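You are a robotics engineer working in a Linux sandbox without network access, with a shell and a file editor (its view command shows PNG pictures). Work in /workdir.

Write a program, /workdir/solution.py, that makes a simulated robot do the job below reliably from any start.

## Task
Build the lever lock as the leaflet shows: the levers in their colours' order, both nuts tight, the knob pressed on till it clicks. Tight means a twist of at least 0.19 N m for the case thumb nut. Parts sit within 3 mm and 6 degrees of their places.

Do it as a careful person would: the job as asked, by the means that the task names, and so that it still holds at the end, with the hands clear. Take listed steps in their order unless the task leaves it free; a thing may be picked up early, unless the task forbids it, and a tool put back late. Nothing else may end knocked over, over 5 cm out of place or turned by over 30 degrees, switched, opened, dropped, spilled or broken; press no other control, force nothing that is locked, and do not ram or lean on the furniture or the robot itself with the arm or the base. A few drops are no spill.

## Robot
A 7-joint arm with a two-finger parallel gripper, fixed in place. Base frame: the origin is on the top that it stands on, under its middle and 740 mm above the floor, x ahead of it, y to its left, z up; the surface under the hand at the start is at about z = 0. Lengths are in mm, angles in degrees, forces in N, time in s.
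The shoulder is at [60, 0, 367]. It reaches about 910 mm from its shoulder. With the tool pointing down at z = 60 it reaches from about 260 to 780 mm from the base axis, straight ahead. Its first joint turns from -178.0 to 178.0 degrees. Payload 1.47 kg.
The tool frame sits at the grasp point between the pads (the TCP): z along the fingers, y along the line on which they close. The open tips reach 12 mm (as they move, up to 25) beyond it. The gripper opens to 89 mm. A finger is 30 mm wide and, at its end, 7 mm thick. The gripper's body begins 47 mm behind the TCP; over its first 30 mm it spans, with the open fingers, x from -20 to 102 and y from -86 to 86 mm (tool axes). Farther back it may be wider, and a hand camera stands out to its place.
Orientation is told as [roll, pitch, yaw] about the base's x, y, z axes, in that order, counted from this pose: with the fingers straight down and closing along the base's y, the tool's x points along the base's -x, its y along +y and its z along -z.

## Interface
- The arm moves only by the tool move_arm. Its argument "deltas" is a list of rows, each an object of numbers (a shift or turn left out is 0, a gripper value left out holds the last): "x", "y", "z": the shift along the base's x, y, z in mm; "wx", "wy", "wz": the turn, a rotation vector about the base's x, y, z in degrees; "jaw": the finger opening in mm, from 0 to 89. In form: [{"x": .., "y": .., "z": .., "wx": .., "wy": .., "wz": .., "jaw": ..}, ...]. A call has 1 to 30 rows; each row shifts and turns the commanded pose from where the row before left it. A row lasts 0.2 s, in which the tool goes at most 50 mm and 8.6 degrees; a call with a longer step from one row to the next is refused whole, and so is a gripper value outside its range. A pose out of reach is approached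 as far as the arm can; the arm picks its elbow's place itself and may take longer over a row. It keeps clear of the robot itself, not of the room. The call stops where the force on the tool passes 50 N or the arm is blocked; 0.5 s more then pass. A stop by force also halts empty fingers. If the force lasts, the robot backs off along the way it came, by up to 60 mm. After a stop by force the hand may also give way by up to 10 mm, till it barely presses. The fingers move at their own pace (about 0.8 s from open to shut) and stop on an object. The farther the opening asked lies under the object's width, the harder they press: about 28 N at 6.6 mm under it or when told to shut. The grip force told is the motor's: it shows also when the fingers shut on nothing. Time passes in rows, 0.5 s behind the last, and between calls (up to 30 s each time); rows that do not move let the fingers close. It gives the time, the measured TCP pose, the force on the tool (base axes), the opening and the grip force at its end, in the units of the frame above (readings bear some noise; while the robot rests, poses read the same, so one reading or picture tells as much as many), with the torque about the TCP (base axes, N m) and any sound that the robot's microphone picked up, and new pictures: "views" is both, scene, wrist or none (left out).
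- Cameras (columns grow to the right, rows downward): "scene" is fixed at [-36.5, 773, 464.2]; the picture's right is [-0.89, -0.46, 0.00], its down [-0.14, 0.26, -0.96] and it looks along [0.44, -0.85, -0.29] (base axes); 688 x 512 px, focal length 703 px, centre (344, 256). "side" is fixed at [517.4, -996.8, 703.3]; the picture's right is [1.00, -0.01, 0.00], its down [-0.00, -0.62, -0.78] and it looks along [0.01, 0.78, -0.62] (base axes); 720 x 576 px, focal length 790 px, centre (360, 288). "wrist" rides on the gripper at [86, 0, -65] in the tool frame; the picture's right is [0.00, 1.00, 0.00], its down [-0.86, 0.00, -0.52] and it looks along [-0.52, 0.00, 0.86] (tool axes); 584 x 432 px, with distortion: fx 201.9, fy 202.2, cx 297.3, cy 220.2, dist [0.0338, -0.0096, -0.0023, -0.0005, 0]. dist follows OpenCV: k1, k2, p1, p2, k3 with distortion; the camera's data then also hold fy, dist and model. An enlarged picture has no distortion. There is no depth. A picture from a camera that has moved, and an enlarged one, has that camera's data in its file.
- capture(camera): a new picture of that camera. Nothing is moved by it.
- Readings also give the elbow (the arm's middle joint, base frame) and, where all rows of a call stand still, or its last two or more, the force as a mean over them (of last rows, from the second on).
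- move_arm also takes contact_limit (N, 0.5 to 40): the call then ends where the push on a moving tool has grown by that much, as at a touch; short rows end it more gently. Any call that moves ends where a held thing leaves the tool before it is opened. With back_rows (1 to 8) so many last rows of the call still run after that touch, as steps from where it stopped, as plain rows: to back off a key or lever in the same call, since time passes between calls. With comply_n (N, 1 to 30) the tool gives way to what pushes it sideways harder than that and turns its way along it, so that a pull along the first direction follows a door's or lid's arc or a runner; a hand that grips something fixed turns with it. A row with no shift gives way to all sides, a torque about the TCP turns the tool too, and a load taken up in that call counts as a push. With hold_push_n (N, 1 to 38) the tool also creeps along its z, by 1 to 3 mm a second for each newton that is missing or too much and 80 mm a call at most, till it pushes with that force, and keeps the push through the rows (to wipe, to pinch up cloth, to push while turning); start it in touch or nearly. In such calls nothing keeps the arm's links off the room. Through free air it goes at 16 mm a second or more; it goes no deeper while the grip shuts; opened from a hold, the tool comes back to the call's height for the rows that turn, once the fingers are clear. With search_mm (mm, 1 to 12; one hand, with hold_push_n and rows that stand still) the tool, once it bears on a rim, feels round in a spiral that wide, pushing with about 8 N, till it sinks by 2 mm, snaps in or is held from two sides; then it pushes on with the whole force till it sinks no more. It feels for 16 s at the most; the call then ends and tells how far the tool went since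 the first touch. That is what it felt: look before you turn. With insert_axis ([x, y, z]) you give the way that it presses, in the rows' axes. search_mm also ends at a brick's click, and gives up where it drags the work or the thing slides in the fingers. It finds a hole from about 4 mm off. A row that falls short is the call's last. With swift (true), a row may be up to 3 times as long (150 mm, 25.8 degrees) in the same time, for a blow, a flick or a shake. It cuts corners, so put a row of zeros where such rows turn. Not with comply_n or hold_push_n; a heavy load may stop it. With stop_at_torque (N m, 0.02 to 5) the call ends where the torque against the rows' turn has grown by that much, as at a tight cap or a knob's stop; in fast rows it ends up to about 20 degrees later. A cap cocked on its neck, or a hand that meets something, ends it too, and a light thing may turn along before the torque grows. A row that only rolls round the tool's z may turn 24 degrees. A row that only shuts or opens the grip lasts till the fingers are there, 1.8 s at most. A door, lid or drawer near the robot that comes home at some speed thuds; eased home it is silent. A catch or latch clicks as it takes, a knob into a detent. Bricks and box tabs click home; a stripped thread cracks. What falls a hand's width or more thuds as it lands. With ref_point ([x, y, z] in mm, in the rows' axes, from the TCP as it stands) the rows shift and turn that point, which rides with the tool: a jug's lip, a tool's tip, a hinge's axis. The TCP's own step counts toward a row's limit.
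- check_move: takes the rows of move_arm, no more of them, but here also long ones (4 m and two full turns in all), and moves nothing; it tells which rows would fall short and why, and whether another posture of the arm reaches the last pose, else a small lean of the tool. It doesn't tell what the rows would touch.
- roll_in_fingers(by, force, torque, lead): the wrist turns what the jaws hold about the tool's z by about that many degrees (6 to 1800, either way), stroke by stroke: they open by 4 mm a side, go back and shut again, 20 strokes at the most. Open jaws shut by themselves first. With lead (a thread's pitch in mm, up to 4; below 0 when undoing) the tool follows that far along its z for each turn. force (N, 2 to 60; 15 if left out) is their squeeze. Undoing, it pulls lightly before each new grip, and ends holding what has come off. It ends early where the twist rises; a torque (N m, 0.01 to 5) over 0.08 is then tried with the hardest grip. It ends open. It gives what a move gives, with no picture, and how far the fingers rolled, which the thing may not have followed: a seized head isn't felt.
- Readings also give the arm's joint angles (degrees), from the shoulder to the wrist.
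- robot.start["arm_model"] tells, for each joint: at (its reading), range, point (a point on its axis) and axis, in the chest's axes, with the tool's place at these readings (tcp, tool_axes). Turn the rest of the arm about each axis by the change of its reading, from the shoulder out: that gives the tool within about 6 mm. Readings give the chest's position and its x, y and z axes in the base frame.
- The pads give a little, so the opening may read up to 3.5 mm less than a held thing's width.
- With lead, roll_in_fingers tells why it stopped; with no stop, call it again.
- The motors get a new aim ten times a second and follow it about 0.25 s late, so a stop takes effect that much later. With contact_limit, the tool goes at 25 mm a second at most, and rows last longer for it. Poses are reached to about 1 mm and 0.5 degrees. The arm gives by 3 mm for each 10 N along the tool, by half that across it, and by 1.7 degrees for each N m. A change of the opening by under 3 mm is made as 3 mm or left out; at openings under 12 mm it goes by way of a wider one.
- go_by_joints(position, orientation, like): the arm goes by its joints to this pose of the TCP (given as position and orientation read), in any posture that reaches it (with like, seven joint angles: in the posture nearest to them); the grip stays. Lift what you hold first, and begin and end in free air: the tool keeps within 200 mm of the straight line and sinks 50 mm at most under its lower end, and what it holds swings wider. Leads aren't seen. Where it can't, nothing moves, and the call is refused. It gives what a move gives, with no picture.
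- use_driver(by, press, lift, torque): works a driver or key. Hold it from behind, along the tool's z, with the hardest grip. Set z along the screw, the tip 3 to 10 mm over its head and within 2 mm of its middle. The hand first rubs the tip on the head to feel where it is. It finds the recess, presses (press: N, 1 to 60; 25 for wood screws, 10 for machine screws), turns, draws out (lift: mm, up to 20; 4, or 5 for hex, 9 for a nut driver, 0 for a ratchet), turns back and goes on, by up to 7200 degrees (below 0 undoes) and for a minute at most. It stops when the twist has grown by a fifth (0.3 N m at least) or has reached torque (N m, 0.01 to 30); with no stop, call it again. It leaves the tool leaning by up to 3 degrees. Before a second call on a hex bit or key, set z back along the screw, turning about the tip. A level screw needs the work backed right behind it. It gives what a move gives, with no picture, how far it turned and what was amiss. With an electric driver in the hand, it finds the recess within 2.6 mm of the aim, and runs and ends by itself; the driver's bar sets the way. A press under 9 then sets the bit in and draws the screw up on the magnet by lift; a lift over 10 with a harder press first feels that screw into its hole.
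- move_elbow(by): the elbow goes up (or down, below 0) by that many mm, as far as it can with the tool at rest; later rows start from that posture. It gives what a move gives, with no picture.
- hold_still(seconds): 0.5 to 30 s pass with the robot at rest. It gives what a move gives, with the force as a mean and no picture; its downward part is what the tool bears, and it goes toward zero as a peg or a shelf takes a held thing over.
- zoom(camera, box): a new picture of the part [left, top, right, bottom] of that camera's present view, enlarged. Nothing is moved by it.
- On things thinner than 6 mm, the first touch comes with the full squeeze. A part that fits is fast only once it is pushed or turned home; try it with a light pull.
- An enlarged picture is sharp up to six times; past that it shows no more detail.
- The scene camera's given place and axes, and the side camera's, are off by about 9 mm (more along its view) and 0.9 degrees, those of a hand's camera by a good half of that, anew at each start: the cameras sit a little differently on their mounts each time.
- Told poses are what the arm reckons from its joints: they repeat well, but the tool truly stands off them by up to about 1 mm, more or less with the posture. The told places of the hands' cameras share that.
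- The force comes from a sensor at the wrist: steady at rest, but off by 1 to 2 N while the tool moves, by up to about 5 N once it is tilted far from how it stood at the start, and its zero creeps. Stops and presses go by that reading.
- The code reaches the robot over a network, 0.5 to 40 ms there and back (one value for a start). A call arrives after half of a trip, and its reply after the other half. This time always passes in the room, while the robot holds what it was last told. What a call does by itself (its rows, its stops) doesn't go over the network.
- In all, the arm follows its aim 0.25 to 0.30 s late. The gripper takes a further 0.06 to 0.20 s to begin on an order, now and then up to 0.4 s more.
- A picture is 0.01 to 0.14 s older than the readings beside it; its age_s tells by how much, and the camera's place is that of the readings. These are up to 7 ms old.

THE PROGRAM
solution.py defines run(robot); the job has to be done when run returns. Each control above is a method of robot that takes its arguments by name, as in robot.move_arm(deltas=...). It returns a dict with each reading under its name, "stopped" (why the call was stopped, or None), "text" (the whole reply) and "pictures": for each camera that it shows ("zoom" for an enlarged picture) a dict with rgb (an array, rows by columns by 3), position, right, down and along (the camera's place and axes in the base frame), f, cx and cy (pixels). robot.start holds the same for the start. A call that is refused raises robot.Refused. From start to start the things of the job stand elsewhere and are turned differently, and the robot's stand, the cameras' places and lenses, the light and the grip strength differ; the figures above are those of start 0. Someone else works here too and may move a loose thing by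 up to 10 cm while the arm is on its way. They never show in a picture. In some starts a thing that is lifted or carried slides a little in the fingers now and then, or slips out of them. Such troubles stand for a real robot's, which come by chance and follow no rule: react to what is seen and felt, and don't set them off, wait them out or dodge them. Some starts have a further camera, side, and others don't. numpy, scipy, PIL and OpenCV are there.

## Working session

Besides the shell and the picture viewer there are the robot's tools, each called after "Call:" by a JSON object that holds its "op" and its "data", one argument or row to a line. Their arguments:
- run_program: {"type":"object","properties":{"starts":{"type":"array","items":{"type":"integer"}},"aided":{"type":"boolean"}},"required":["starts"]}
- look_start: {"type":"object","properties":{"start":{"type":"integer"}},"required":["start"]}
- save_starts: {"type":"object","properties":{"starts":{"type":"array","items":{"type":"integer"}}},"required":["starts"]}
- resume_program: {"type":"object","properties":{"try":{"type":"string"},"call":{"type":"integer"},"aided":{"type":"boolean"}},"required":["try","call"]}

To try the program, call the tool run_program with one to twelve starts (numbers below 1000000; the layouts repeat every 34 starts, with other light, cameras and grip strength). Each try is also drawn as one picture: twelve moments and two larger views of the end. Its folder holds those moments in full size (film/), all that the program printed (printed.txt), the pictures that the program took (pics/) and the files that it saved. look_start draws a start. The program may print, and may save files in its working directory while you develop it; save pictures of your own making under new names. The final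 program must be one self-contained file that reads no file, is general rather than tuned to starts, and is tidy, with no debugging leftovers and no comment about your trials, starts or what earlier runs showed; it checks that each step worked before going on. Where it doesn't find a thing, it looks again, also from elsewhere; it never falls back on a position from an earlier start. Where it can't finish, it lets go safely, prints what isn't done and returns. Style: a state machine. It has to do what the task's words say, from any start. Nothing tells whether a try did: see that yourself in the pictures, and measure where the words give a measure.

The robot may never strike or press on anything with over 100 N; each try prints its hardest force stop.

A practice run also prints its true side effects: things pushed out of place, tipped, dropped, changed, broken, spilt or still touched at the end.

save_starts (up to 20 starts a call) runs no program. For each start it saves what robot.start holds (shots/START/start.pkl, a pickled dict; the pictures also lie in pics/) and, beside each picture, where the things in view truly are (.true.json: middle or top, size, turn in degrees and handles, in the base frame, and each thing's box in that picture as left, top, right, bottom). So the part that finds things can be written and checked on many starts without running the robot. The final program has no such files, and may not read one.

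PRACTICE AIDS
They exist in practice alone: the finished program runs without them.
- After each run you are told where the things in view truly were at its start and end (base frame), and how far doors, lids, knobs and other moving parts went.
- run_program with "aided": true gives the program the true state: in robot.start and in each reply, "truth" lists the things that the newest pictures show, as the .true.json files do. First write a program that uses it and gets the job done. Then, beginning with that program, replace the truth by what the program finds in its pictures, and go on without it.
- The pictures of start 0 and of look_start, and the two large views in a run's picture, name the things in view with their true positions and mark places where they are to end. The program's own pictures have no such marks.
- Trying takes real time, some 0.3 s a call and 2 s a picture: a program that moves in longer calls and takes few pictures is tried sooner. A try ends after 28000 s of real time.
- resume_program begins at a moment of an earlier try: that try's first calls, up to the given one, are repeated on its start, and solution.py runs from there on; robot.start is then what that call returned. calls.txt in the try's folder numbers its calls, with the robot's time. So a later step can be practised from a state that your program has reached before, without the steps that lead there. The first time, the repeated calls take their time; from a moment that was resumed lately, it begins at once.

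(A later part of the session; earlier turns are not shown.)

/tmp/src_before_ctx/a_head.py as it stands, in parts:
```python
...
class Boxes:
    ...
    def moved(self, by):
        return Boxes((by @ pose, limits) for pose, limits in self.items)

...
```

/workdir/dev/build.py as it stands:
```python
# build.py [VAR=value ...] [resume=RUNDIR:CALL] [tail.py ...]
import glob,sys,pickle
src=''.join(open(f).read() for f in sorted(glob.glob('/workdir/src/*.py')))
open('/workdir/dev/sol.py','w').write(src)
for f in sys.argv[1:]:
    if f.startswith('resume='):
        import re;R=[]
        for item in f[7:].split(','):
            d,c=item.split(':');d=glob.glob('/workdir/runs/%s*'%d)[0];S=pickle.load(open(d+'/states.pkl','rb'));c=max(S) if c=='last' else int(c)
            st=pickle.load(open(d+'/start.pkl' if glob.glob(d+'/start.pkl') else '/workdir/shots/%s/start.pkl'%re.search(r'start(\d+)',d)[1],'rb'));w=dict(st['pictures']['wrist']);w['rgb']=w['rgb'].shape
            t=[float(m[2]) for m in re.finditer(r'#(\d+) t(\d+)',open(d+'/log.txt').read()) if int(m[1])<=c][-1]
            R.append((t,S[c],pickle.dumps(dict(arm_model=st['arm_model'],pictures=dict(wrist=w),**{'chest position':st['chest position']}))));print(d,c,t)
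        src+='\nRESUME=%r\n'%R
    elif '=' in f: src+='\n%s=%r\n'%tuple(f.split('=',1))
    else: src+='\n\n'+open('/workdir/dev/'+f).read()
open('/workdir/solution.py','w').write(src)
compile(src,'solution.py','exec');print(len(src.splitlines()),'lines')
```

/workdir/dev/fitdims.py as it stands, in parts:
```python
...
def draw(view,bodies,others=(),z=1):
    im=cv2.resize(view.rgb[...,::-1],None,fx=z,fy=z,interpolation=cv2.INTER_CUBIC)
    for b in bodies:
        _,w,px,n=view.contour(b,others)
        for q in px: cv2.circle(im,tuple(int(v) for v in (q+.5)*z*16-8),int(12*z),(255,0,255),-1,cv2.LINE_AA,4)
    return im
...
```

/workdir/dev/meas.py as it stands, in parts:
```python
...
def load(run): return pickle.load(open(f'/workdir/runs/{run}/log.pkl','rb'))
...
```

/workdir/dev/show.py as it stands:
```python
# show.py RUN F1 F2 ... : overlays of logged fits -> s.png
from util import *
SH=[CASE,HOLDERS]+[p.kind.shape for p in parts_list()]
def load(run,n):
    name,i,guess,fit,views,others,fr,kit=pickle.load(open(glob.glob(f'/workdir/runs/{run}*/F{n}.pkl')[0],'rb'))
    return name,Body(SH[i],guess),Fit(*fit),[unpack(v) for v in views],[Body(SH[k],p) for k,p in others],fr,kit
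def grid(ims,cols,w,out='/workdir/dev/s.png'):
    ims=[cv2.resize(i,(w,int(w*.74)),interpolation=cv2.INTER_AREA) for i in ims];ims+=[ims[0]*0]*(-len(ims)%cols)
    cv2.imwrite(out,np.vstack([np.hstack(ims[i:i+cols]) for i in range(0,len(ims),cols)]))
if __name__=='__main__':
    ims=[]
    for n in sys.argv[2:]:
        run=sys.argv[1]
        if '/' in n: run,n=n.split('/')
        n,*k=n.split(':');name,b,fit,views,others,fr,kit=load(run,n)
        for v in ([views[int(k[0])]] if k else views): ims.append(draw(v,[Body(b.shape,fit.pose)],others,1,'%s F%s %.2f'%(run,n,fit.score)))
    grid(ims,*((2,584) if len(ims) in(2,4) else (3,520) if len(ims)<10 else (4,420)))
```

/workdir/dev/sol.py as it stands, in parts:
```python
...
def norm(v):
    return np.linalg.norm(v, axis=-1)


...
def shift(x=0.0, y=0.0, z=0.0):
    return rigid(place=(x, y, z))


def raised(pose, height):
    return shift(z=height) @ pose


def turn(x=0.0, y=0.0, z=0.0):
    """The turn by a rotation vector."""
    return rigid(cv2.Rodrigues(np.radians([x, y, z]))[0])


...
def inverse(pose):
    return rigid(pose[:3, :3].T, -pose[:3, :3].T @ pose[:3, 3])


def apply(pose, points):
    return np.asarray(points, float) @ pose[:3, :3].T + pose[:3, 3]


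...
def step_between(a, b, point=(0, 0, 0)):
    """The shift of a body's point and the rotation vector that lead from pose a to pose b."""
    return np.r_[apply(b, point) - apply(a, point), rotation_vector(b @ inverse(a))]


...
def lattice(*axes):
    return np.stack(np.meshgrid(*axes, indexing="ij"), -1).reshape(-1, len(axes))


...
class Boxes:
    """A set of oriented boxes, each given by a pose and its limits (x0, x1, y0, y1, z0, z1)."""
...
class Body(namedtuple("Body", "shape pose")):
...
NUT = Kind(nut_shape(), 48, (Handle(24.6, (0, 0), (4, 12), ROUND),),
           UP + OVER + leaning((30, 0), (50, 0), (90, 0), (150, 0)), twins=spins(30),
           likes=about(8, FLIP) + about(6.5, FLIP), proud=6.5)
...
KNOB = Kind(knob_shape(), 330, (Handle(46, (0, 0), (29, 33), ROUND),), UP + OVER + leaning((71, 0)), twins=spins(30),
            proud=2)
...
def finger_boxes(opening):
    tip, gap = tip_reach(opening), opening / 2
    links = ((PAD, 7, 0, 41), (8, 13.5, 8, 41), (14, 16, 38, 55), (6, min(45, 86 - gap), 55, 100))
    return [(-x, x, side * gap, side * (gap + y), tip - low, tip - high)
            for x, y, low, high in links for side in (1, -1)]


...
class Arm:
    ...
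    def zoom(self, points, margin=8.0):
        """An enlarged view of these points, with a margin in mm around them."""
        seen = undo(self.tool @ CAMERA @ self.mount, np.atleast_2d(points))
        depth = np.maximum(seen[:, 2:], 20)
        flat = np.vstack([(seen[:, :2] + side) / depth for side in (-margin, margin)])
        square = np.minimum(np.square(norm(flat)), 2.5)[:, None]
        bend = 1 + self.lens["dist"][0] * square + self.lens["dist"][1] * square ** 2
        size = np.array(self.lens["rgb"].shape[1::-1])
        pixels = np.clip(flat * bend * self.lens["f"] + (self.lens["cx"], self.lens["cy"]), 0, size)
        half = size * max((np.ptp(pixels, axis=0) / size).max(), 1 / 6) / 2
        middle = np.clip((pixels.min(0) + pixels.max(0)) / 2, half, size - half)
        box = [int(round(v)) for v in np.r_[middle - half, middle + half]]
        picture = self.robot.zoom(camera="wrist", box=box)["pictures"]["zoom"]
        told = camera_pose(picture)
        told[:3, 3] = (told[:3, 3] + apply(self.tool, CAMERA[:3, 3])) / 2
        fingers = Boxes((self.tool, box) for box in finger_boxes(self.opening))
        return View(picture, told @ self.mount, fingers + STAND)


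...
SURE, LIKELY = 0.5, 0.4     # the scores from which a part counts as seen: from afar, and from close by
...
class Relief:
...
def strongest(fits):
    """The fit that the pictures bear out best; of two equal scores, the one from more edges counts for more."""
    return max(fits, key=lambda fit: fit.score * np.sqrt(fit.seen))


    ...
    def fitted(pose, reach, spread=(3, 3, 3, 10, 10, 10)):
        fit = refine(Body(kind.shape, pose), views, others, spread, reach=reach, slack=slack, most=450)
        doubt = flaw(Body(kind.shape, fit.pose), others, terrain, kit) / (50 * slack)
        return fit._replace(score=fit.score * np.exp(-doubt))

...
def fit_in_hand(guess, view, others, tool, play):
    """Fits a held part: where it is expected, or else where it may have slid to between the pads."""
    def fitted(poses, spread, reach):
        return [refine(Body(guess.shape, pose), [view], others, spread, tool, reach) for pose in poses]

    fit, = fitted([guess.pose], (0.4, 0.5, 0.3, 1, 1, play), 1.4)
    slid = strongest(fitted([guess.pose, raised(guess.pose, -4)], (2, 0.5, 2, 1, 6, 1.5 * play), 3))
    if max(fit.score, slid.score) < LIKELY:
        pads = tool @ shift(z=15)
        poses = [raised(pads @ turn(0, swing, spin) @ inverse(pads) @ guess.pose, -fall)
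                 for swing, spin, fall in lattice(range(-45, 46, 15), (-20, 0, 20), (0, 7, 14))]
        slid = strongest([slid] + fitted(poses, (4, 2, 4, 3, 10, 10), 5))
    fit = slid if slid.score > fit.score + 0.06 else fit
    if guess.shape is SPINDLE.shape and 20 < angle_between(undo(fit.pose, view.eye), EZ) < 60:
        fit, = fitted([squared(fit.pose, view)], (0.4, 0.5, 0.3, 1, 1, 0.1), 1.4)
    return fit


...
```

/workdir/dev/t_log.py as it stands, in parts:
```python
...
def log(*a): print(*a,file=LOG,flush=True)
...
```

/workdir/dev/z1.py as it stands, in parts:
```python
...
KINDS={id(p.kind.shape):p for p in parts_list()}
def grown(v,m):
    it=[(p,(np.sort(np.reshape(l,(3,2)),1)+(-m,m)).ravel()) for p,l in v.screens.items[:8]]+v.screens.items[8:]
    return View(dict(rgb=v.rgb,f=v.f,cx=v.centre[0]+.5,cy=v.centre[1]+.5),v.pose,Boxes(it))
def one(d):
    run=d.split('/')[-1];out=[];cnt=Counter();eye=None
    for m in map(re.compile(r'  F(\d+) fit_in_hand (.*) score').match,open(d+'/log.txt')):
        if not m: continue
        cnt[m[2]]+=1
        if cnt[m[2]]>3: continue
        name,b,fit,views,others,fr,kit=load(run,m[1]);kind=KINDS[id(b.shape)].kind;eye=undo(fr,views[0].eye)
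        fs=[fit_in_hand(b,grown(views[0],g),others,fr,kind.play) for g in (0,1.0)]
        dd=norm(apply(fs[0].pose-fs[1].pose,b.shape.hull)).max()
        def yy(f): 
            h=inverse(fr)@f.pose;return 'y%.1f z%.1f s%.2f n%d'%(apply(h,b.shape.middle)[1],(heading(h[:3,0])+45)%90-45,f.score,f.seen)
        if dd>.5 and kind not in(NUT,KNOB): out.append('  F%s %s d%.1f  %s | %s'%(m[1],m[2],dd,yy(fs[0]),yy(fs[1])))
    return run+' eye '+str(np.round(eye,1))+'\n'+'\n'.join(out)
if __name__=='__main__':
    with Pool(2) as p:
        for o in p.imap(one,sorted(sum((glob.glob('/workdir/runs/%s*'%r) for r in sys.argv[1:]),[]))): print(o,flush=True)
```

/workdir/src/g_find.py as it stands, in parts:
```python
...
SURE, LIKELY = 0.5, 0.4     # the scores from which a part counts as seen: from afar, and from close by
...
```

```bash
cd /workdir/dev; ./L 042_start128 | sed -n 12,28p; cat > z2.py <<'E'
from z1 import *
ims=[]
for item in sys.argv[1:]:
    run,n=item.split('/');name,b,fit,views,others,fr,kit=load(run,n);kind=KINDS[id(b.shape)].kind
    for g in (0,1.0):
        v=grown(views[0],g);f=fit_in_hand(b,v,others,fr,kind.play);d=step_between(b.pose,f.pose,b.shape.middle)
        print(item,g,np.round(np.r_[d[:3]@fr[:3,:3],d[3:]@fr[:3,:3]],1),round(f.score,2))
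        ims.append(draw(v,[Body(b.shape,f.pose)],others,1,'%s g%.0f %.2f'%(item,g,f.score)))
grid(ims,2 if len(ims)<5 else 4,584 if len(ims)<5 else 420)
E
python3 z2.py 042_start128/3 042_start128/4
```

```text
  sight knob 0.43@230,-54
  sight key 0.60@110,-119
  F0 None 0.60 seen 264 [-0.0 -0.6 0.2 -0.1 -0.1 0.0] at [230.0 -54.9 33.4] tilt 0.1
  F1 dead bolt 0.67 seen 784 [0.0 -0.1 -0.3 -0.1 -0.1 0.0] at [-149.1 -81.9 31.4] tilt 0.1
  plan seat cost 3.1 w26/37 tip [65.1 0.0 0.4] pick r405 roll -66 lean -9,3  end r636 roll 13 lean 2,9 tilt 0
  F2 hand dead bolt 0.60 seen 150 [-0.7 0.3 0.1 0.1 0.3 0.3] at [-149.3 -82.7 43.2] tilt 0.2
  F3 hand dead bolt 0.41 seen 166 [-2.4 0.3 3.3 -0.1 0.8 -0.3] at [24.5 -24.4 82.0] tilt 0.7
  case 0.47 seen 621 1.0s 
  F4 hand dead bolt 0.59 seen 154 [2.1 -0.0 0.7 -0.1 2.7 0.2] at [28.8 -23.5 81.4] tilt 2.8
  kit [-0.39 0.26 0.57] 
  F5 hand dead bolt 0.61 seen 154 [0.1 -0.0 -0.0 0.1 -0.1 -0.0] at [28.6 -24.0 82.3] tilt 0.2
  kit [-0.21 0.11 0.56] 
  F6 seat dead bolt 0.61 seen 216 [-0.3 0.5 0.2 -0.1 0.1 0.1] at [27.3 -23.5 46.2] tilt 0.1
  F7 red lever 0.65 seen 492 [0.3 -0.1 -0.4 -180.0 0.1 0.3] at [-251.1 52.8 21.3] tilt 180.0
  plan seat cost 2.6 w28/36 tip [45.0 0.0 -0.3] pick r370 roll 37 lean 6,7  end r570 roll 15 lean 2,9 tilt 0
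  F8 hand red lever 0.61 seen 186 [-0.1 0.6 -0.0 -0.1 0.1 0.7] at [-251.4 52.4 34.8] tilt 0.2
  F9 hand red lever 0.67 seen 186 [0.1 0.0 0.0 0.1 -0.2 0.2] at [5.3 -24.7 83.3] tilt 0.2
042_start128/3 0 [-2.2  0.3  3.2 -0.   0.8 -0.3] 0.4
042_start128/3 1.0 [-4.4  0.2  4.8  0.1  0.5 -0.7] 0.41
042_start128/4 0 [ 2.1 -0.   0.7 -0.1  2.7  0.2] 0.58
042_start128/4 1.0 [-2.  -0.2  1.8 -0.1  0.1 -0.2] 0.47
```

View /workdir/dev/s.png

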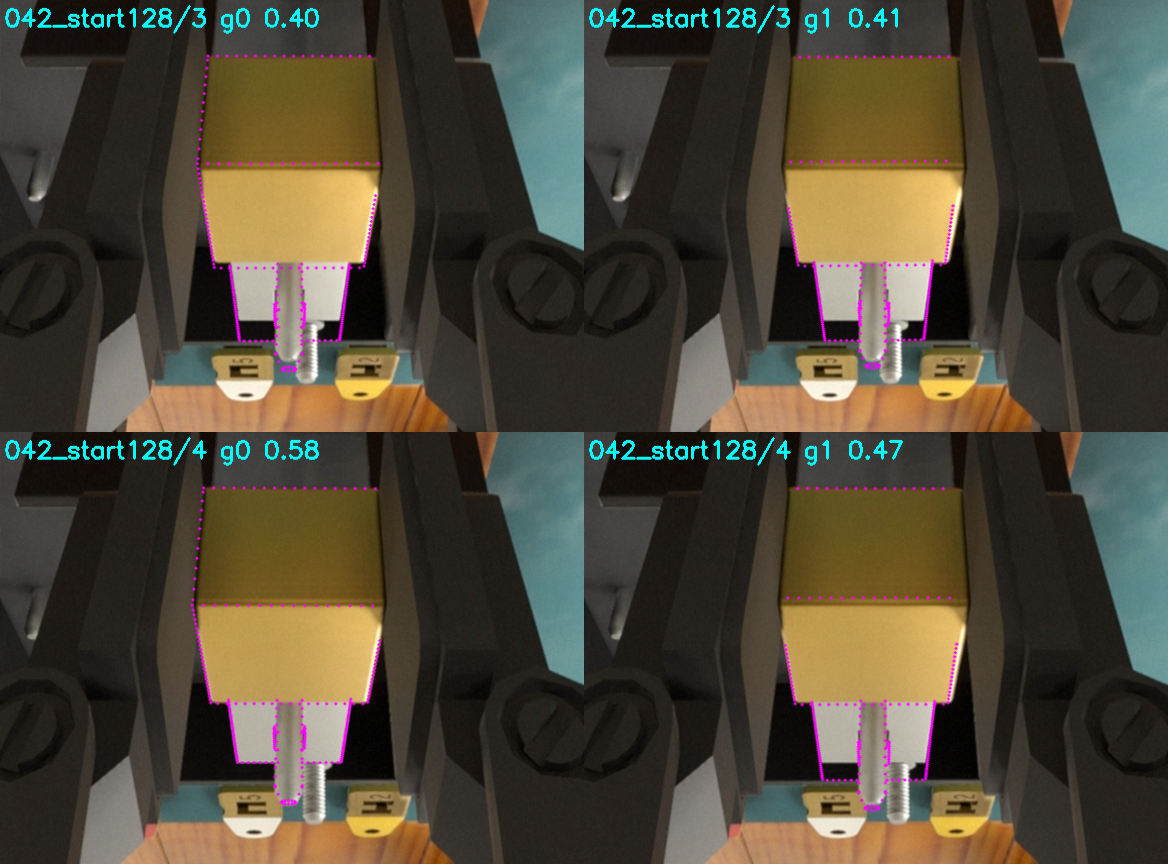

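```bash
cd /workdir; cp -r src /tmp/src_043; cp dev/sol.py dev/sol_old.py; dev/E <<'E'
cut('src/g_find.py','    fit, = fitted([guess.pose], (0.4, 0.5, 0.3, 1, 1, play), 1.4)','    fit = slid if slid.score',
'''    def moved(swings, spins, falls):
        pads = tool @ shift(z=15)
        return [raised(pads @ turn(0, swing, spin) @ inverse(pads) @ guess.pose, -fall)
                for swing, spin, fall in lattice(swings, spins, falls)]

    fit, = fitted([guess.pose], (0.4, 0.5, 0.3, 1, 1, play), 1.4)
    slid = strongest(fitted(moved(range(-8, 9, 4), (0,), (0, 4)), (2, 0.5, 2, 1, 6, 1.5 * play), 3))
    if max(fit.score, slid.score) < LIKELY:
        slid = strongest([slid] + fitted(moved(range(-45, 46, 15), (-20, 0, 20), (0, 7, 14)), (4, 2, 4, 3, 10, 10), 5))
''')
sub('src/e_arm.py','''        fingers = Boxes((self.tool, box) for box in finger_boxes(self.opening))
''','''        fingers = Boxes((self.tool, np.sort(np.reshape(box, (3, 2))) + (-1, 1)) for box in finger_boxes(self.opening))
''')
E
sed -n '/^def fit_in_hand/,/^def fit_in_seat/p' src/g_find.py; python3 dev/build.py; cd dev; cat > z3.py <<'E'
from z1 import *
import sol_old
def one(d):
    run=d.split('/')[-1];out=[];cnt=Counter();T=0;N=0
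    for m in map(re.compile(r'  F(\d+) fit_in_hand (.*) score').match,open(d+'/log.txt')):
        if not m: continue
        cnt[m[2]]+=1
        if cnt[m[2]]>3: continue
        name,b,fit,views,others,fr,kit=load(run,m[1]);kind=KINDS[id(b.shape)].kind
        t=time.time();fs=[fit,fit_in_hand(b,grown(views[0],1.),others,fr,kind.play)];T+=time.time()-t;N+=1
        pts=b.shape.hull if kind not in (NUT,KNOB) else np.array([[0,0,0],2*b.shape.middle])
        dd=norm(apply(fs[0].pose-fs[1].pose,pts)).max()
        def yy(f): 
            d=step_between(b.pose,f.pose,b.shape.middle);return '%s s%.2f n%d'%(np.round(np.r_[d[:3]@fr[:3,:3],d[3:]@fr[:3,:3]],1).tolist(),f.score,f.seen)
        if dd>.8: out.append('  F%s %s d%.1f  %s | %s'%(m[1],m[2],dd,yy(fs[0]),yy(fs[1])))
    return run+' %.2fs\n'%(T/N)+'\n'.join(out).replace(', ',' ')
if __name__=='__main__':
    with Pool(2) as p:
        for o in p.imap(one,sorted(sum((glob.glob('/workdir/runs/%s*'%r) for r in sys.argv[1:]),[]))): print(o,flush=True)
E
OMP_NUM_THREADS=1 timeout 570 python3 z3.py 043 042 041
```

```text
def fit_in_hand(guess, view, others, tool, play):
    """Fits a held part: where it is expected, or else where it may have slid to between the pads."""
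    def fitted(poses, spread, reach):
        return [refine(Body(guess.shape, pose), [view], others, spread, tool, reach) for pose in poses]

    def moved(swings, spins, falls):
        pads = tool @ shift(z=15)
        return [raised(pads @ turn(0, swing, spin) @ inverse(pads) @ guess.pose, -fall)
                for swing, spin, fall in lattice(swings, spins, falls)]

    fit, = fitted([guess.pose], (0.4, 0.5, 0.3, 1, 1, play), 1.4)
    slid = strongest(fitted(moved(range(-8, 9, 4), (0,), (0, 4)), (2, 0.5, 2, 1, 6, 1.5 * play), 3))
    if max(fit.score, slid.score) < LIKELY:
        slid = strongest([slid] + fitted(moved(range(-45, 46, 15), (-20, 0, 20), (0, 7, 14)), (4, 2, 4, 3, 10, 10), 5))
    fit = slid if slid.score > fit.score + 0.06 else fit
    if guess.shape is SPINDLE.shape and 20 < angle_between(undo(fit.pose, view.eye), EZ) < 60:
        fit, = fitted([squared(fit.pose, view)], (0.4, 0.5, 0.3, 1, 1, 0.1), 1.4)
    return fit


def fit_in_seat(seated, views, others):
2418 lines
041_start40 0.16s

041_start42 0.16s

041_start61 0.14s
  F13 yellow lever d0.8  [0.7 0.0 2.0 -0.0 4.6 -0.1] s0.72 n175 | [1.3 -0.0 1.6 0.0 4.8 -0.3] s0.74 n157
  F76 spindle d3.0  [0.1 -0.1 0.2 0.6 -0.4 0.1] s0.47 n94 | [0.2 0.1 0.1 0.1 -0.4 -25.5] s0.68 n70
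  F77 spindle d3.2  [-0.0 -0.4 0.1 -0.1 -0.2 -0.0] s0.45 n81 | [0.1 -0.2 0.1 -0.4 -0.0 -27.7] s0.71 n68
  F78 spindle d3.1  [-0.1 -0.1 0.0 -0.2 0.3 -0.5] s0.43 n94 | [0.0 0.3 -0.0 -0.2 0.3 -27.6] s0.73 n70
041_start62 0.15s

041_start66 0.15s
  F42 latch bolt d1.0  [-0.3 1.2 -0.0 0.0 0.0 -0.6] s0.73 n166 | [-0.3 0.7 -0.0 0.1 0.0 -0.1] s0.72 n111
  F43 latch bolt d0.9  [0.1 0.0 0.0 0.1 0.0 0.0] s0.72 n166 | [0.0 -0.4 0.1 0.2 -0.0 0.5] s0.71 n110
041_start67 0.14s

041_start88 0.15s

041_start92 0.15s

042_start104 0.14s

042_start113 0.14s
  F69 spindle d1.5  [-0.2 0.1 0.1 0.3 0.2 -13.4] s0.49 n91 | [-0.0 -0.1 -0.0 0.0 -0.0 -2.3] s0.56 n68
  F70 spindle d1.5  [0.4 0.3 0.2 -1.1 0.7 1.8] s0.54 n75 | [0.5 -0.2 0.1 -0.4 0.7 8.9] s0.52 n71
  F106 key d6.5  [0.1 0.1 -0.1 -0.1 -0.0 0.0] s0.58 n87 | [1.0 0.0 1.6 -0.3 7.3 -0.0] s0.62 n61
042_start118 0.15s

042_start121 0.15s

042_start123 0.14s
  F35 follower d1.7  [-0.3 -1.1 1.4 -1.1 0.7 -0.1] s0.65 n88 | [0.4 -0.6 0.5 0.2 0.8 0.6] s0.64 n56
042_start124 0.15s

042_start125 0.14s
  F76 spindle d1.7  [-0.2 0.3 -0.0 -0.9 0.2 2.7] s0.62 n90 | [-0.2 -0.3 -0.1 -0.2 0.0 10.5] s0.63 n61
  F77 spindle d1.5  [-0.1 0.0 0.1 -0.0 -0.1 0.9] s0.60 n74 | [0.1 -0.5 0.0 0.7 -0.1 7.7] s0.60 n61
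042_start128 0.13s
  F3 dead bolt d5.0  [-2.4 0.3 3.3 -0.1 0.8 -0.3] s0.41 n166 | [-0.0 0.3 3.9 -0.1 3.5 -0.2] s0.58 n135
  F73 spindle d2.0  [-0.1 0.0 0.0 0.1 0.1 -16.5] s0.50 n92 | [0.0 -0.2 -0.1 -0.5 -0.2 -1.0] s0.61 n63
  F74 spindle d1.3  [0.0 0.2 0.0 -1.2 0.0 17.5] s0.49 n75 | [0.1 -0.4 -0.1 -0.6 -0.3 14.2] s0.57 n65
043_start103 0.18s
  F92 key d13.3  [-2.8 -1.1 15.6 -0.7 1.5 -6.1] s0.34 n80 | [-5.6 -1.0 12.2 2.3 -11.2 -15.1] s0.32 n65
043_start105 0.14s

043_start111 0.16s

043_start114 0.16s
  F2 dead bolt d0.9  [1.0 -0.1 1.3 0.1 -3.1 -0.0] s0.69 n230 | [1.1 -0.1 1.7 0.1 -3.5 0.0] s0.70 n216
  F43 curtain d4.6  [0.1 -0.3 -0.1 -0.1 -0.0 0.1] s0.62 n90 | [3.0 -0.4 -1.5 0.8 5.0 -0.8] s0.68 n71
  F92 key d71.3  [-6.4 1.0 13.6 0.7 -22.0 -1.2] s0.37 n54 | [15.3 4.5 -5.3 2.5 41.5 14.5] s0.43 n35
043_start117 0.15s

043_start127 0.15s
  F43 latch bolt d2.4  [0.9 1.6 0.2 -0.6 0.3 -1.4] s0.64 n149 | [0.8 0.5 0.2 -0.1 0.3 -0.1] s0.67 n106
  F286 key d0.9  [0.1 0.1 0.1 0.3 0.8 0.0] s0.52 n110 | [0.5 -0.0 0.1 0.0 0.2 0.0] s0.67 n78
```

```bash
cd /workdir; dev/E <<'E'
cut('src/g_find.py','    slid = strongest(fitted(moved(range(-8, 9, 4)','    if max(fit.score, slid.score) < LIKELY',
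'''    swings = range(-8, 9, 4) if fit.score < SURE else (0,)
    slid = strongest(fitted(moved(swings, (0,), (0, 4)), (2, 0.5, 2, 1, 6, 1.5 * play), 3))
''')
E
python3 dev/build.py; cd dev;  OMP_NUM_THREADS=1 timeout 570 python3 z3.py 043 042 041 037 035 033 | grep -v -E "^$|spindle" | grep -B1 "^  F" | grep -v "^--"
```

```text
2419 lines
033_start36 0.06s
  F54 cover d2.8  [-0.0 -0.1 0.1 -0.3 -0.1 -0.1] s0.43 n264 | [-0.0 -0.1 1.2 0.2 0.8 0.1] s0.47 n238
  F79 key d7.3  [0.7 -0.5 0.3 -0.1 0.8 -0.3] s0.61 n95 | [2.6 -0.4 1.4 -0.2 8.1 -0.0] s0.64 n63
  F80 key d1.6  [0.5 0.1 -0.0 0.0 -0.4 -0.0] s0.65 n96 | [1.5 -0.0 -0.6 -0.3 0.3 -0.0] s0.69 n58
  F81 key d1.0  [0.2 -0.2 -0.1 -0.1 -0.1 0.0] s0.67 n98 | [0.4 -0.3 0.0 -0.3 0.9 -0.0] s0.66 n58
033_start38 0.05s
  F81 key d1.0  [0.1 0.3 -0.1 0.4 -0.2 0.2] s0.67 n90 | [0.4 0.3 0.1 0.4 0.8 0.0] s0.68 n56
  F82 key d1.1  [0.2 0.2 0.0 -0.7 -0.0 2.3] s0.61 n103 | [0.5 0.3 0.1 -0.5 0.9 0.0] s0.65 n56
  F83 key d1.1  [-0.1 -0.1 -0.2 0.1 -0.1 -0.3] s0.64 n97 | [0.2 -0.0 -0.0 0.2 0.9 0.0] s0.70 n55
033_start39 0.04s
  F77 key d1.0  [0.0 -0.3 -0.1 -0.3 -0.2 0.7] s0.67 n123 | [0.3 -0.0 0.0 0.1 0.7 -0.0] s0.64 n53
  F78 key d1.0  [-0.0 0.1 -0.1 -0.0 -0.1 -0.0] s0.70 n122 | [0.3 0.1 0.0 -0.0 0.9 0.0] s0.69 n53
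  F79 key d1.0  [0.1 0.0 -0.0 -0.0 -0.1 0.1] s0.70 n123 | [0.4 0.1 0.1 -0.0 0.9 0.0] s0.71 n53
033_start45 0.05s
  F81 key d1.0  [0.0 -0.4 -0.1 -0.2 -0.5 -0.1] s0.67 n93 | [0.3 -0.3 0.0 0.1 0.5 -0.0] s0.64 n55
  F82 key d1.1  [-0.3 0.3 -0.1 0.4 -0.3 -1.7] s0.62 n99 | [0.0 0.1 0.0 0.1 0.7 -0.0] s0.63 n56
033_start51 0.05s
  F78 key d1.0  [-0.0 -0.7 -0.1 -0.6 -0.1 -0.4] s0.65 n105 | [0.3 -0.6 0.0 -0.5 0.9 -0.0] s0.66 n56
  F79 key d1.0  [-0.0 0.1 -0.1 0.0 -0.1 0.1] s0.66 n129 | [0.3 -0.0 0.1 -0.3 0.8 -0.0] s0.61 n57
  F80 key d1.0  [-0.0 0.2 -0.1 -0.0 -0.0 0.0] s0.73 n119 | [0.3 0.1 0.0 -0.3 0.9 0.0] s0.69 n56
033_start52 0.05s
  F92 key d1.0  [0.0 0.1 -0.1 0.0 -0.0 -0.0] s0.64 n89 | [0.3 0.0 0.1 -0.2 0.9 0.0] s0.64 n60
  F93 key d1.0  [-0.1 -0.1 -0.0 -0.0 -0.2 0.1] s0.61 n89 | [0.2 -0.2 0.1 -0.4 0.8 -0.0] s0.63 n59
  F94 key d1.0  [0.0 0.1 -0.0 0.0 0.1 0.0] s0.64 n89 | [0.3 -0.1 0.1 -0.4 1.0 0.0] s0.66 n58
033_start54 0.18s
  F18 yellow lever d29.6  [4.2 -0.5 11.0 0.1 22.9 -0.5] s0.56 n133 | [17.1 5.7 19.9 -5.3 41.3 -9.5] s0.49 n123
033_start58 0.06s
  F26 yellow lever d0.8  [0.5 -0.2 2.2 0.0 4.0 0.3] s0.66 n181 | [1.0 -0.1 1.7 -0.0 4.2 0.6] s0.71 n163
035_start68 0.05s
  F83 key d1.5  [0.6 0.9 -0.5 0.6 -0.4 -1.3] s0.61 n132 | [0.5 0.7 0.1 0.2 0.8 0.0] s0.56 n55
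  F84 key d1.0  [-0.2 -0.1 -0.0 0.1 -0.1 -0.1] s0.60 n127 | [0.2 -0.4 0.1 -0.3 0.8 -0.0] s0.63 n55
  F85 key d1.0  [0.1 0.2 0.1 -0.0 0.0 0.0] s0.61 n131 | [0.5 -0.1 0.2 -0.7 0.9 0.0] s0.66 n55
035_start74 0.05s
  F32 follower d1.2  [-1.8 -0.1 -0.7 0.3 -1.2 -11.8] s0.55 n93 | [-2.1 -0.1 -0.5 0.2 -3.7 -11.7] s0.58 n77
  F91 key d1.0  [-0.1 0.5 -0.1 0.4 -0.8 0.7] s0.64 n77 | [0.2 0.4 0.0 0.5 0.1 -0.0] s0.69 n58
  F92 key d1.0  [-0.2 0.2 -0.1 0.0 -0.2 0.1] s0.65 n83 | [0.1 0.1 0.0 0.1 0.7 0.0] s0.72 n56
  F93 key d0.9  [0.2 -0.2 0.0 0.0 0.3 0.2] s0.65 n84 | [0.4 -0.2 0.2 0.1 1.1 0.0] s0.67 n57
035_start75 0.05s
  F87 key d1.1  [-0.1 0.0 -0.2 -0.0 -1.0 -0.0] s0.60 n92 | [0.1 -0.0 -0.1 -0.1 0.1 0.0] s0.63 n61
  F88 key d1.1  [0.1 0.0 -0.1 -0.0 -0.0 0.3] s0.57 n93 | [0.4 -0.1 0.1 -0.4 0.9 -0.0] s0.61 n61
  F89 key d1.1  [0.1 0.1 -0.0 -0.1 -0.0 0.2] s0.61 n94 | [0.5 -0.0 0.1 -0.4 1.0 0.0] s0.64 n60
035_start76 0.05s
  F88 key d1.1  [-0.4 0.1 -0.3 0.3 -1.0 -2.0] s0.69 n99 | [-0.0 -0.0 -0.1 0.1 -0.0 -0.0] s0.73 n58
035_start78 0.05s
  F83 key d1.1  [0.0 0.2 -0.1 0.4 -0.3 -0.9] s0.69 n125 | [0.3 -0.0 0.0 0.1 0.7 0.0] s0.68 n55
  F84 key d0.9  [0.1 -0.1 0.1 -0.0 -0.1 -0.0] s0.71 n125 | [0.5 -0.3 0.1 -0.4 0.7 0.0] s0.66 n55
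  F85 key d2.3  [-0.8 0.2 0.8 0.1 2.5 -0.0] s0.73 n124 | [1.1 -0.1 -0.3 -0.3 2.3 -0.0] s0.74 n56
035_start81 0.06s
  F42 latch bolt d3.9  [-0.6 0.3 2.4 0.3 1.6 0.3] s0.67 n156 | [-0.4 0.4 0.5 0.0 -0.4 0.3] s0.64 n120
  F83 key d0.9  [-0.4 0.5 -0.3 0.3 -0.3 0.0] s0.69 n91 | [-0.1 0.5 -0.2 0.2 0.5 0.0] s0.74 n51
  F84 key d1.0  [0.2 -0.2 0.0 -0.4 -0.0 1.3] s0.68 n86 | [0.5 -0.3 0.1 -0.5 0.8 -0.0] s0.67 n50
  F85 key d1.3  [0.3 -0.1 0.0 0.0 0.7 0.1] s0.69 n87 | [0.8 0.0 -0.1 0.2 1.7 -0.0] s0.74 n51
035_start82 0.05s
  F45 latch bolt d1.3  [0.9 0.5 0.0 0.6 0.1 -0.1] s0.70 n140 | [0.8 0.2 -0.4 0.5 -0.6 -0.1] s0.64 n110
  F81 key d1.2  [-0.1 0.3 0.0 0.6 -0.8 -2.0] s0.63 n127 | [0.2 -0.0 0.0 0.0 0.0 0.0] s0.71 n52
  F82 key d1.0  [-0.0 0.1 0.1 0.0 -0.2 -0.2] s0.57 n132 | [0.3 -0.3 0.1 -0.6 0.7 -0.0] s0.61 n52
035_start83 0.05s
  F79 key d1.2  [-0.0 0.2 -0.2 0.2 -0.7 0.7] s0.61 n95 | [0.2 0.3 -0.0 0.2 0.5 0.0] s0.63 n64
  F80 key d1.2  [-0.0 -0.1 -0.1 -0.0 -0.3 0.4] s0.65 n95 | [0.3 -0.1 0.1 -0.0 0.8 0.0] s0.68 n63
  F81 key d1.1  [0.1 -0.2 -0.1 -0.4 0.1 1.4] s0.66 n96 | [0.4 -0.1 0.1 -0.3 1.1 0.0] s0.64 n61
037_start50 0.08s
  F33 green lever d1.1  [-0.7 -1.4 -0.3 -0.2 0.1 -0.0] s0.58 n199 | [-0.0 -1.5 -0.9 0.1 0.4 -0.1] s0.68 n178
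  F140 key d1.0  [-0.4 -0.3 -1.3 -0.3 -2.5 0.0] s0.70 n118 | [-0.0 -0.2 -1.2 0.0 -1.6 0.0] s0.74 n49
  F141 key d13.8  [1.5 -2.0 12.2 -2.4 -2.5 6.2] s0.21 n84 | [3.0 -2.1 -1.2 -1.2 -1.2 0.6] s0.28 n57
037_start53 0.06s
  F90 curtain d17.6  [3.5 0.6 1.2 0.8 51.6 20.8] s0.41 n6 | [0.0 0.0 0.0 0.0 0.0 0.0] s0.00 n0
  F107 latch bolt d0.9  [-0.4 -0.2 0.2 -0.6 -0.7 -0.2] s0.66 n183 | [-0.5 0.0 0.3 -2.0 -0.8 0.1] s0.63 n115
  F191 key d1.0  [-0.2 -0.1 -0.2 -0.0 -0.3 -0.0] s0.61 n89 | [0.1 0.0 -0.1 0.3 0.6 -0.0] s0.63 n53
  F193 key d2.2  [0.9 -0.3 -1.0 -0.5 -0.3 0.0] s0.57 n96 | [0.3 -0.1 0.0 -0.0 1.3 0.0] s0.56 n54
  F194 key d0.9  [-0.2 -0.1 -0.0 0.1 0.0 0.0] s0.63 n98 | [0.1 0.0 0.1 0.3 0.9 -0.0] s0.63 n53
037_start55 0.07s
  F123 key d1.0  [0.1 -0.0 -0.2 -0.2 0.6 0.0] s0.68 n123 | [0.3 0.1 -0.0 0.0 1.7 0.0] s0.64 n54
  F125 key d0.9  [-0.4 -0.2 -0.3 -0.1 -1.2 0.0] s0.65 n121 | [-0.1 -0.0 -0.1 0.2 -0.3 -0.0] s0.62 n52
  F126 key d0.9  [-0.1 -0.1 -0.1 0.1 -0.3 0.0] s0.71 n121 | [0.2 -0.1 0.0 -0.0 0.5 -0.0] s0.67 n54
037_start56 0.08s
  F134 key d1.0  [-0.2 0.2 -0.2 -0.1 -0.3 -0.0] s0.66 n96 | [0.1 0.2 -0.0 0.1 0.6 0.0] s0.68 n54
  F135 key d36.1  [-5.1 1.0 14.1 0.1 -19.6 -1.1] s0.27 n62 | [3.3 0.9 -1.7 0.7 13.3 24.6] s0.26 n71
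  F143 key d2.4  [0.2 0.8 0.2 1.1 -0.1 -0.0] s0.38 n182 | [1.2 0.4 -0.8 2.2 1.0 -0.0] s0.44 n208
037_start57 0.13s
  F4 dead bolt d1.5  [-0.1 -1.2 0.5 0.2 -0.0 0.2] s0.54 n170 | [-0.8 -1.2 1.1 0.3 -0.5 0.2] s0.61 n157
  F48 white lever d18.8  [-3.6 -2.6 1.2 -1.3 -3.3 -22.0] s0.12 n113 | [-0.8 -0.1 9.4 -0.7 -13.7 -4.2] s0.12 n112
  F49 white lever d5.2  [-4.2 -2.2 0.8 -1.0 -4.8 -21.6] s0.15 n115 | [-1.4 -2.3 -1.8 1.0 -4.8 -20.2] s0.14 n97
  F85 latch bolt d2.0  [-0.5 -0.0 0.1 -0.2 -0.1 0.1] s0.65 n150 | [-1.9 0.1 1.2 -0.2 -0.5 0.2] s0.73 n130
  F88 latch bolt d9.9  [9.1 -0.7 -4.0 0.9 18.4 0.8] s0.54 n179 | [5.8 -0.4 -2.5 0.2 12.3 -0.8] s0.43 n125
  F245 cover d2.5  [0.4 -0.8 -0.2 -0.3 -6.1 0.6] s0.49 n265 | [0.8 -0.7 -0.8 -0.5 -7.1 0.2] s0.49 n249
  F332 first nut d2.3  [1.6 1.2 5.5 -1.6 -43.2 -2.9] s0.21 n71 | [3.2 1.5 4.0 1.2 -41.6 -16.9] s0.25 n68
  F427 knob d7.9  [-21.0 -1.2 20.9 3.9 -46.1 -13.8] s0.22 n104 | [-18.3 -2.0 17.9 -1.4 -33.9 -4.2] s0.16 n102
041_start61 0.05s
  F13 yellow lever d0.8  [0.7 0.0 2.0 -0.0 4.6 -0.1] s0.72 n175 | [1.3 -0.0 1.6 0.0 4.8 -0.3] s0.74 n157
041_start66 0.05s
  F42 latch bolt d1.0  [-0.3 1.2 -0.0 0.0 0.0 -0.6] s0.73 n166 | [-0.3 0.7 -0.0 0.1 0.0 -0.1] s0.72 n111
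  F43 latch bolt d0.9  [0.1 0.0 0.0 0.1 0.0 0.0] s0.72 n166 | [0.0 -0.4 0.1 0.2 -0.0 0.5] s0.71 n110
042_start123 0.04s
  F35 follower d1.7  [-0.3 -1.1 1.4 -1.1 0.7 -0.1] s0.65 n88 | [0.4 -0.6 0.5 0.2 0.8 0.6] s0.64 n56
042_start125 0.05s
  F91 key d0.8  [-0.4 0.4 -0.3 0.2 0.4 0.0] s0.64 n86 | [0.1 0.4 -1.0 0.1 0.3 0.0] s0.68 n54
042_start128 0.06s
  F3 dead bolt d5.0  [-2.4 0.3 3.3 -0.1 0.8 -0.3] s0.41 n166 | [-0.0 0.3 3.9 -0.1 3.5 -0.2] s0.58 n135
043_start103 0.08s
  F92 key d13.3  [-2.8 -1.1 15.6 -0.7 1.5 -6.1] s0.34 n80 | [-5.6 -1.0 12.2 2.3 -11.2 -15.1] s0.32 n65
043_start114 0.06s
  F2 dead bolt d0.9  [1.0 -0.1 1.3 0.1 -3.1 -0.0] s0.69 n230 | [1.1 -0.1 1.7 0.1 -3.5 0.0] s0.70 n216
  F92 key d71.3  [-6.4 1.0 13.6 0.7 -22.0 -1.2] s0.37 n54 | [15.3 4.5 -5.3 2.5 41.5 14.5] s0.43 n35
043_start127 0.05s
  F43 latch bolt d2.4  [0.9 1.6 0.2 -0.6 0.3 -1.4] s0.64 n149 | [0.8 0.5 0.2 -0.1 0.3 -0.1] s0.67 n106
  F286 key d0.9  [0.1 0.1 0.1 0.3 0.8 0.0] s0.52 n110 | [0.5 -0.0 0.1 0.0 0.2 0.0] s0.67 n78
```

```bash
cd /workdir/dev; python3 z2.py 033_start36/79 035_start81/42 033_start54/18 035_start78/85; ./L 035_start81 | grep -A3 "F4[2] "; ./L 033_start54 | grep -B3 -A6 "F18 "
```

```text
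033_start36/79 0 [ 2.1 -0.5 -0.3 -0.2  1.1 -0. ] 0.61
033_start36/79 1.0 [ 2.6 -0.4  1.4 -0.2  8.1 -0. ] 0.64
035_start81/42 0 [-0.6  0.3  2.4  0.3  1.6  0.3] 0.66
035_start81/42 1.0 [-0.4  0.4  0.5  0.  -0.4  0.3] 0.64
033_start54/18 0 [17.3 -6.1 19.7  5.5 41.4  8.7] 0.52
033_start54/18 1.0 [17.1  5.7 19.9 -5.3 41.3 -9.5] 0.49
035_start78/85 0 [ 0.1  0.1 -0.1  0.1  0.9 -0. ] 0.68
035_start78/85 1.0 [ 1.1 -0.1 -0.3 -0.3  2.3 -0. ] 0.74
  F42 hand latch bolt 0.67 seen 156 [-0.6 0.3 2.4 0.3 1.6 0.3] at [-140.7 127.5 29.4] tilt 1.8
  F43 hand latch bolt 0.65 seen 153 [-0.5 0.5 -0.4 0.5 -0.4 -0.3] at [32.1 33.7 83.5] tilt 0.8
  F44 hand latch bolt 0.67 seen 152 [-0.1 -0.0 -0.2 0.1 -0.0 -0.1] at [33.1 34.5 73.0] tilt 0.3
  kit [-0.29 -0.39 0.25] 
  sight yellow lever 0.55@-250,112 0.54@-250,-61 0.49@-250,-4 0.45@-250,-61 0.31@-250,-120 0.28@-225,-62
  F17 yellow lever 0.40 seen 535 [-0.7 0.1 -0.3 0.0 0.1 0.2] at [-251.5 -61.8 20.9] tilt 0.1
  plan seat cost 3.4 w28/36 tip [51.0 0.0 -0.3] pick r243 roll 56 lean 8,5  end r459 roll 31 lean 5,8 tilt 0
  F18 hand yellow lever 0.56 seen 133 [4.2 -0.5 11.0 0.1 22.9 -0.5] at [-249.0 -61.6 81.4] tilt 23.3
  F19 hand yellow lever 0.65 seen 126 [1.6 0.1 2.8 0.0 6.1 0.1] at [5.2 -24.4 90.8] tilt 6.1
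  F20 hand yellow lever 0.63 seen 127 [0.2 0.0 0.1 -0.1 0.0 -0.1] at [4.9 -24.6 68.2] tilt 0.3
!! FAILURE the yellow lever has slid too far in the fingers
  sight yellow lever 0.39@26,67 0.35@5,-24 0.29@-28,71
  F21 yellow lever 0.03 seen 391 [1.2 -1.1 -1.5 -2.2 -1.3 2.2] at [27.3 66.2 31.3] tilt 77.9
  F22 yellow lever 0.35 seen 505 [-0.4 0.0 -0.1 1.2 0.5 0.3] at [5.1 -24.5 41.5] tilt 0.3
```

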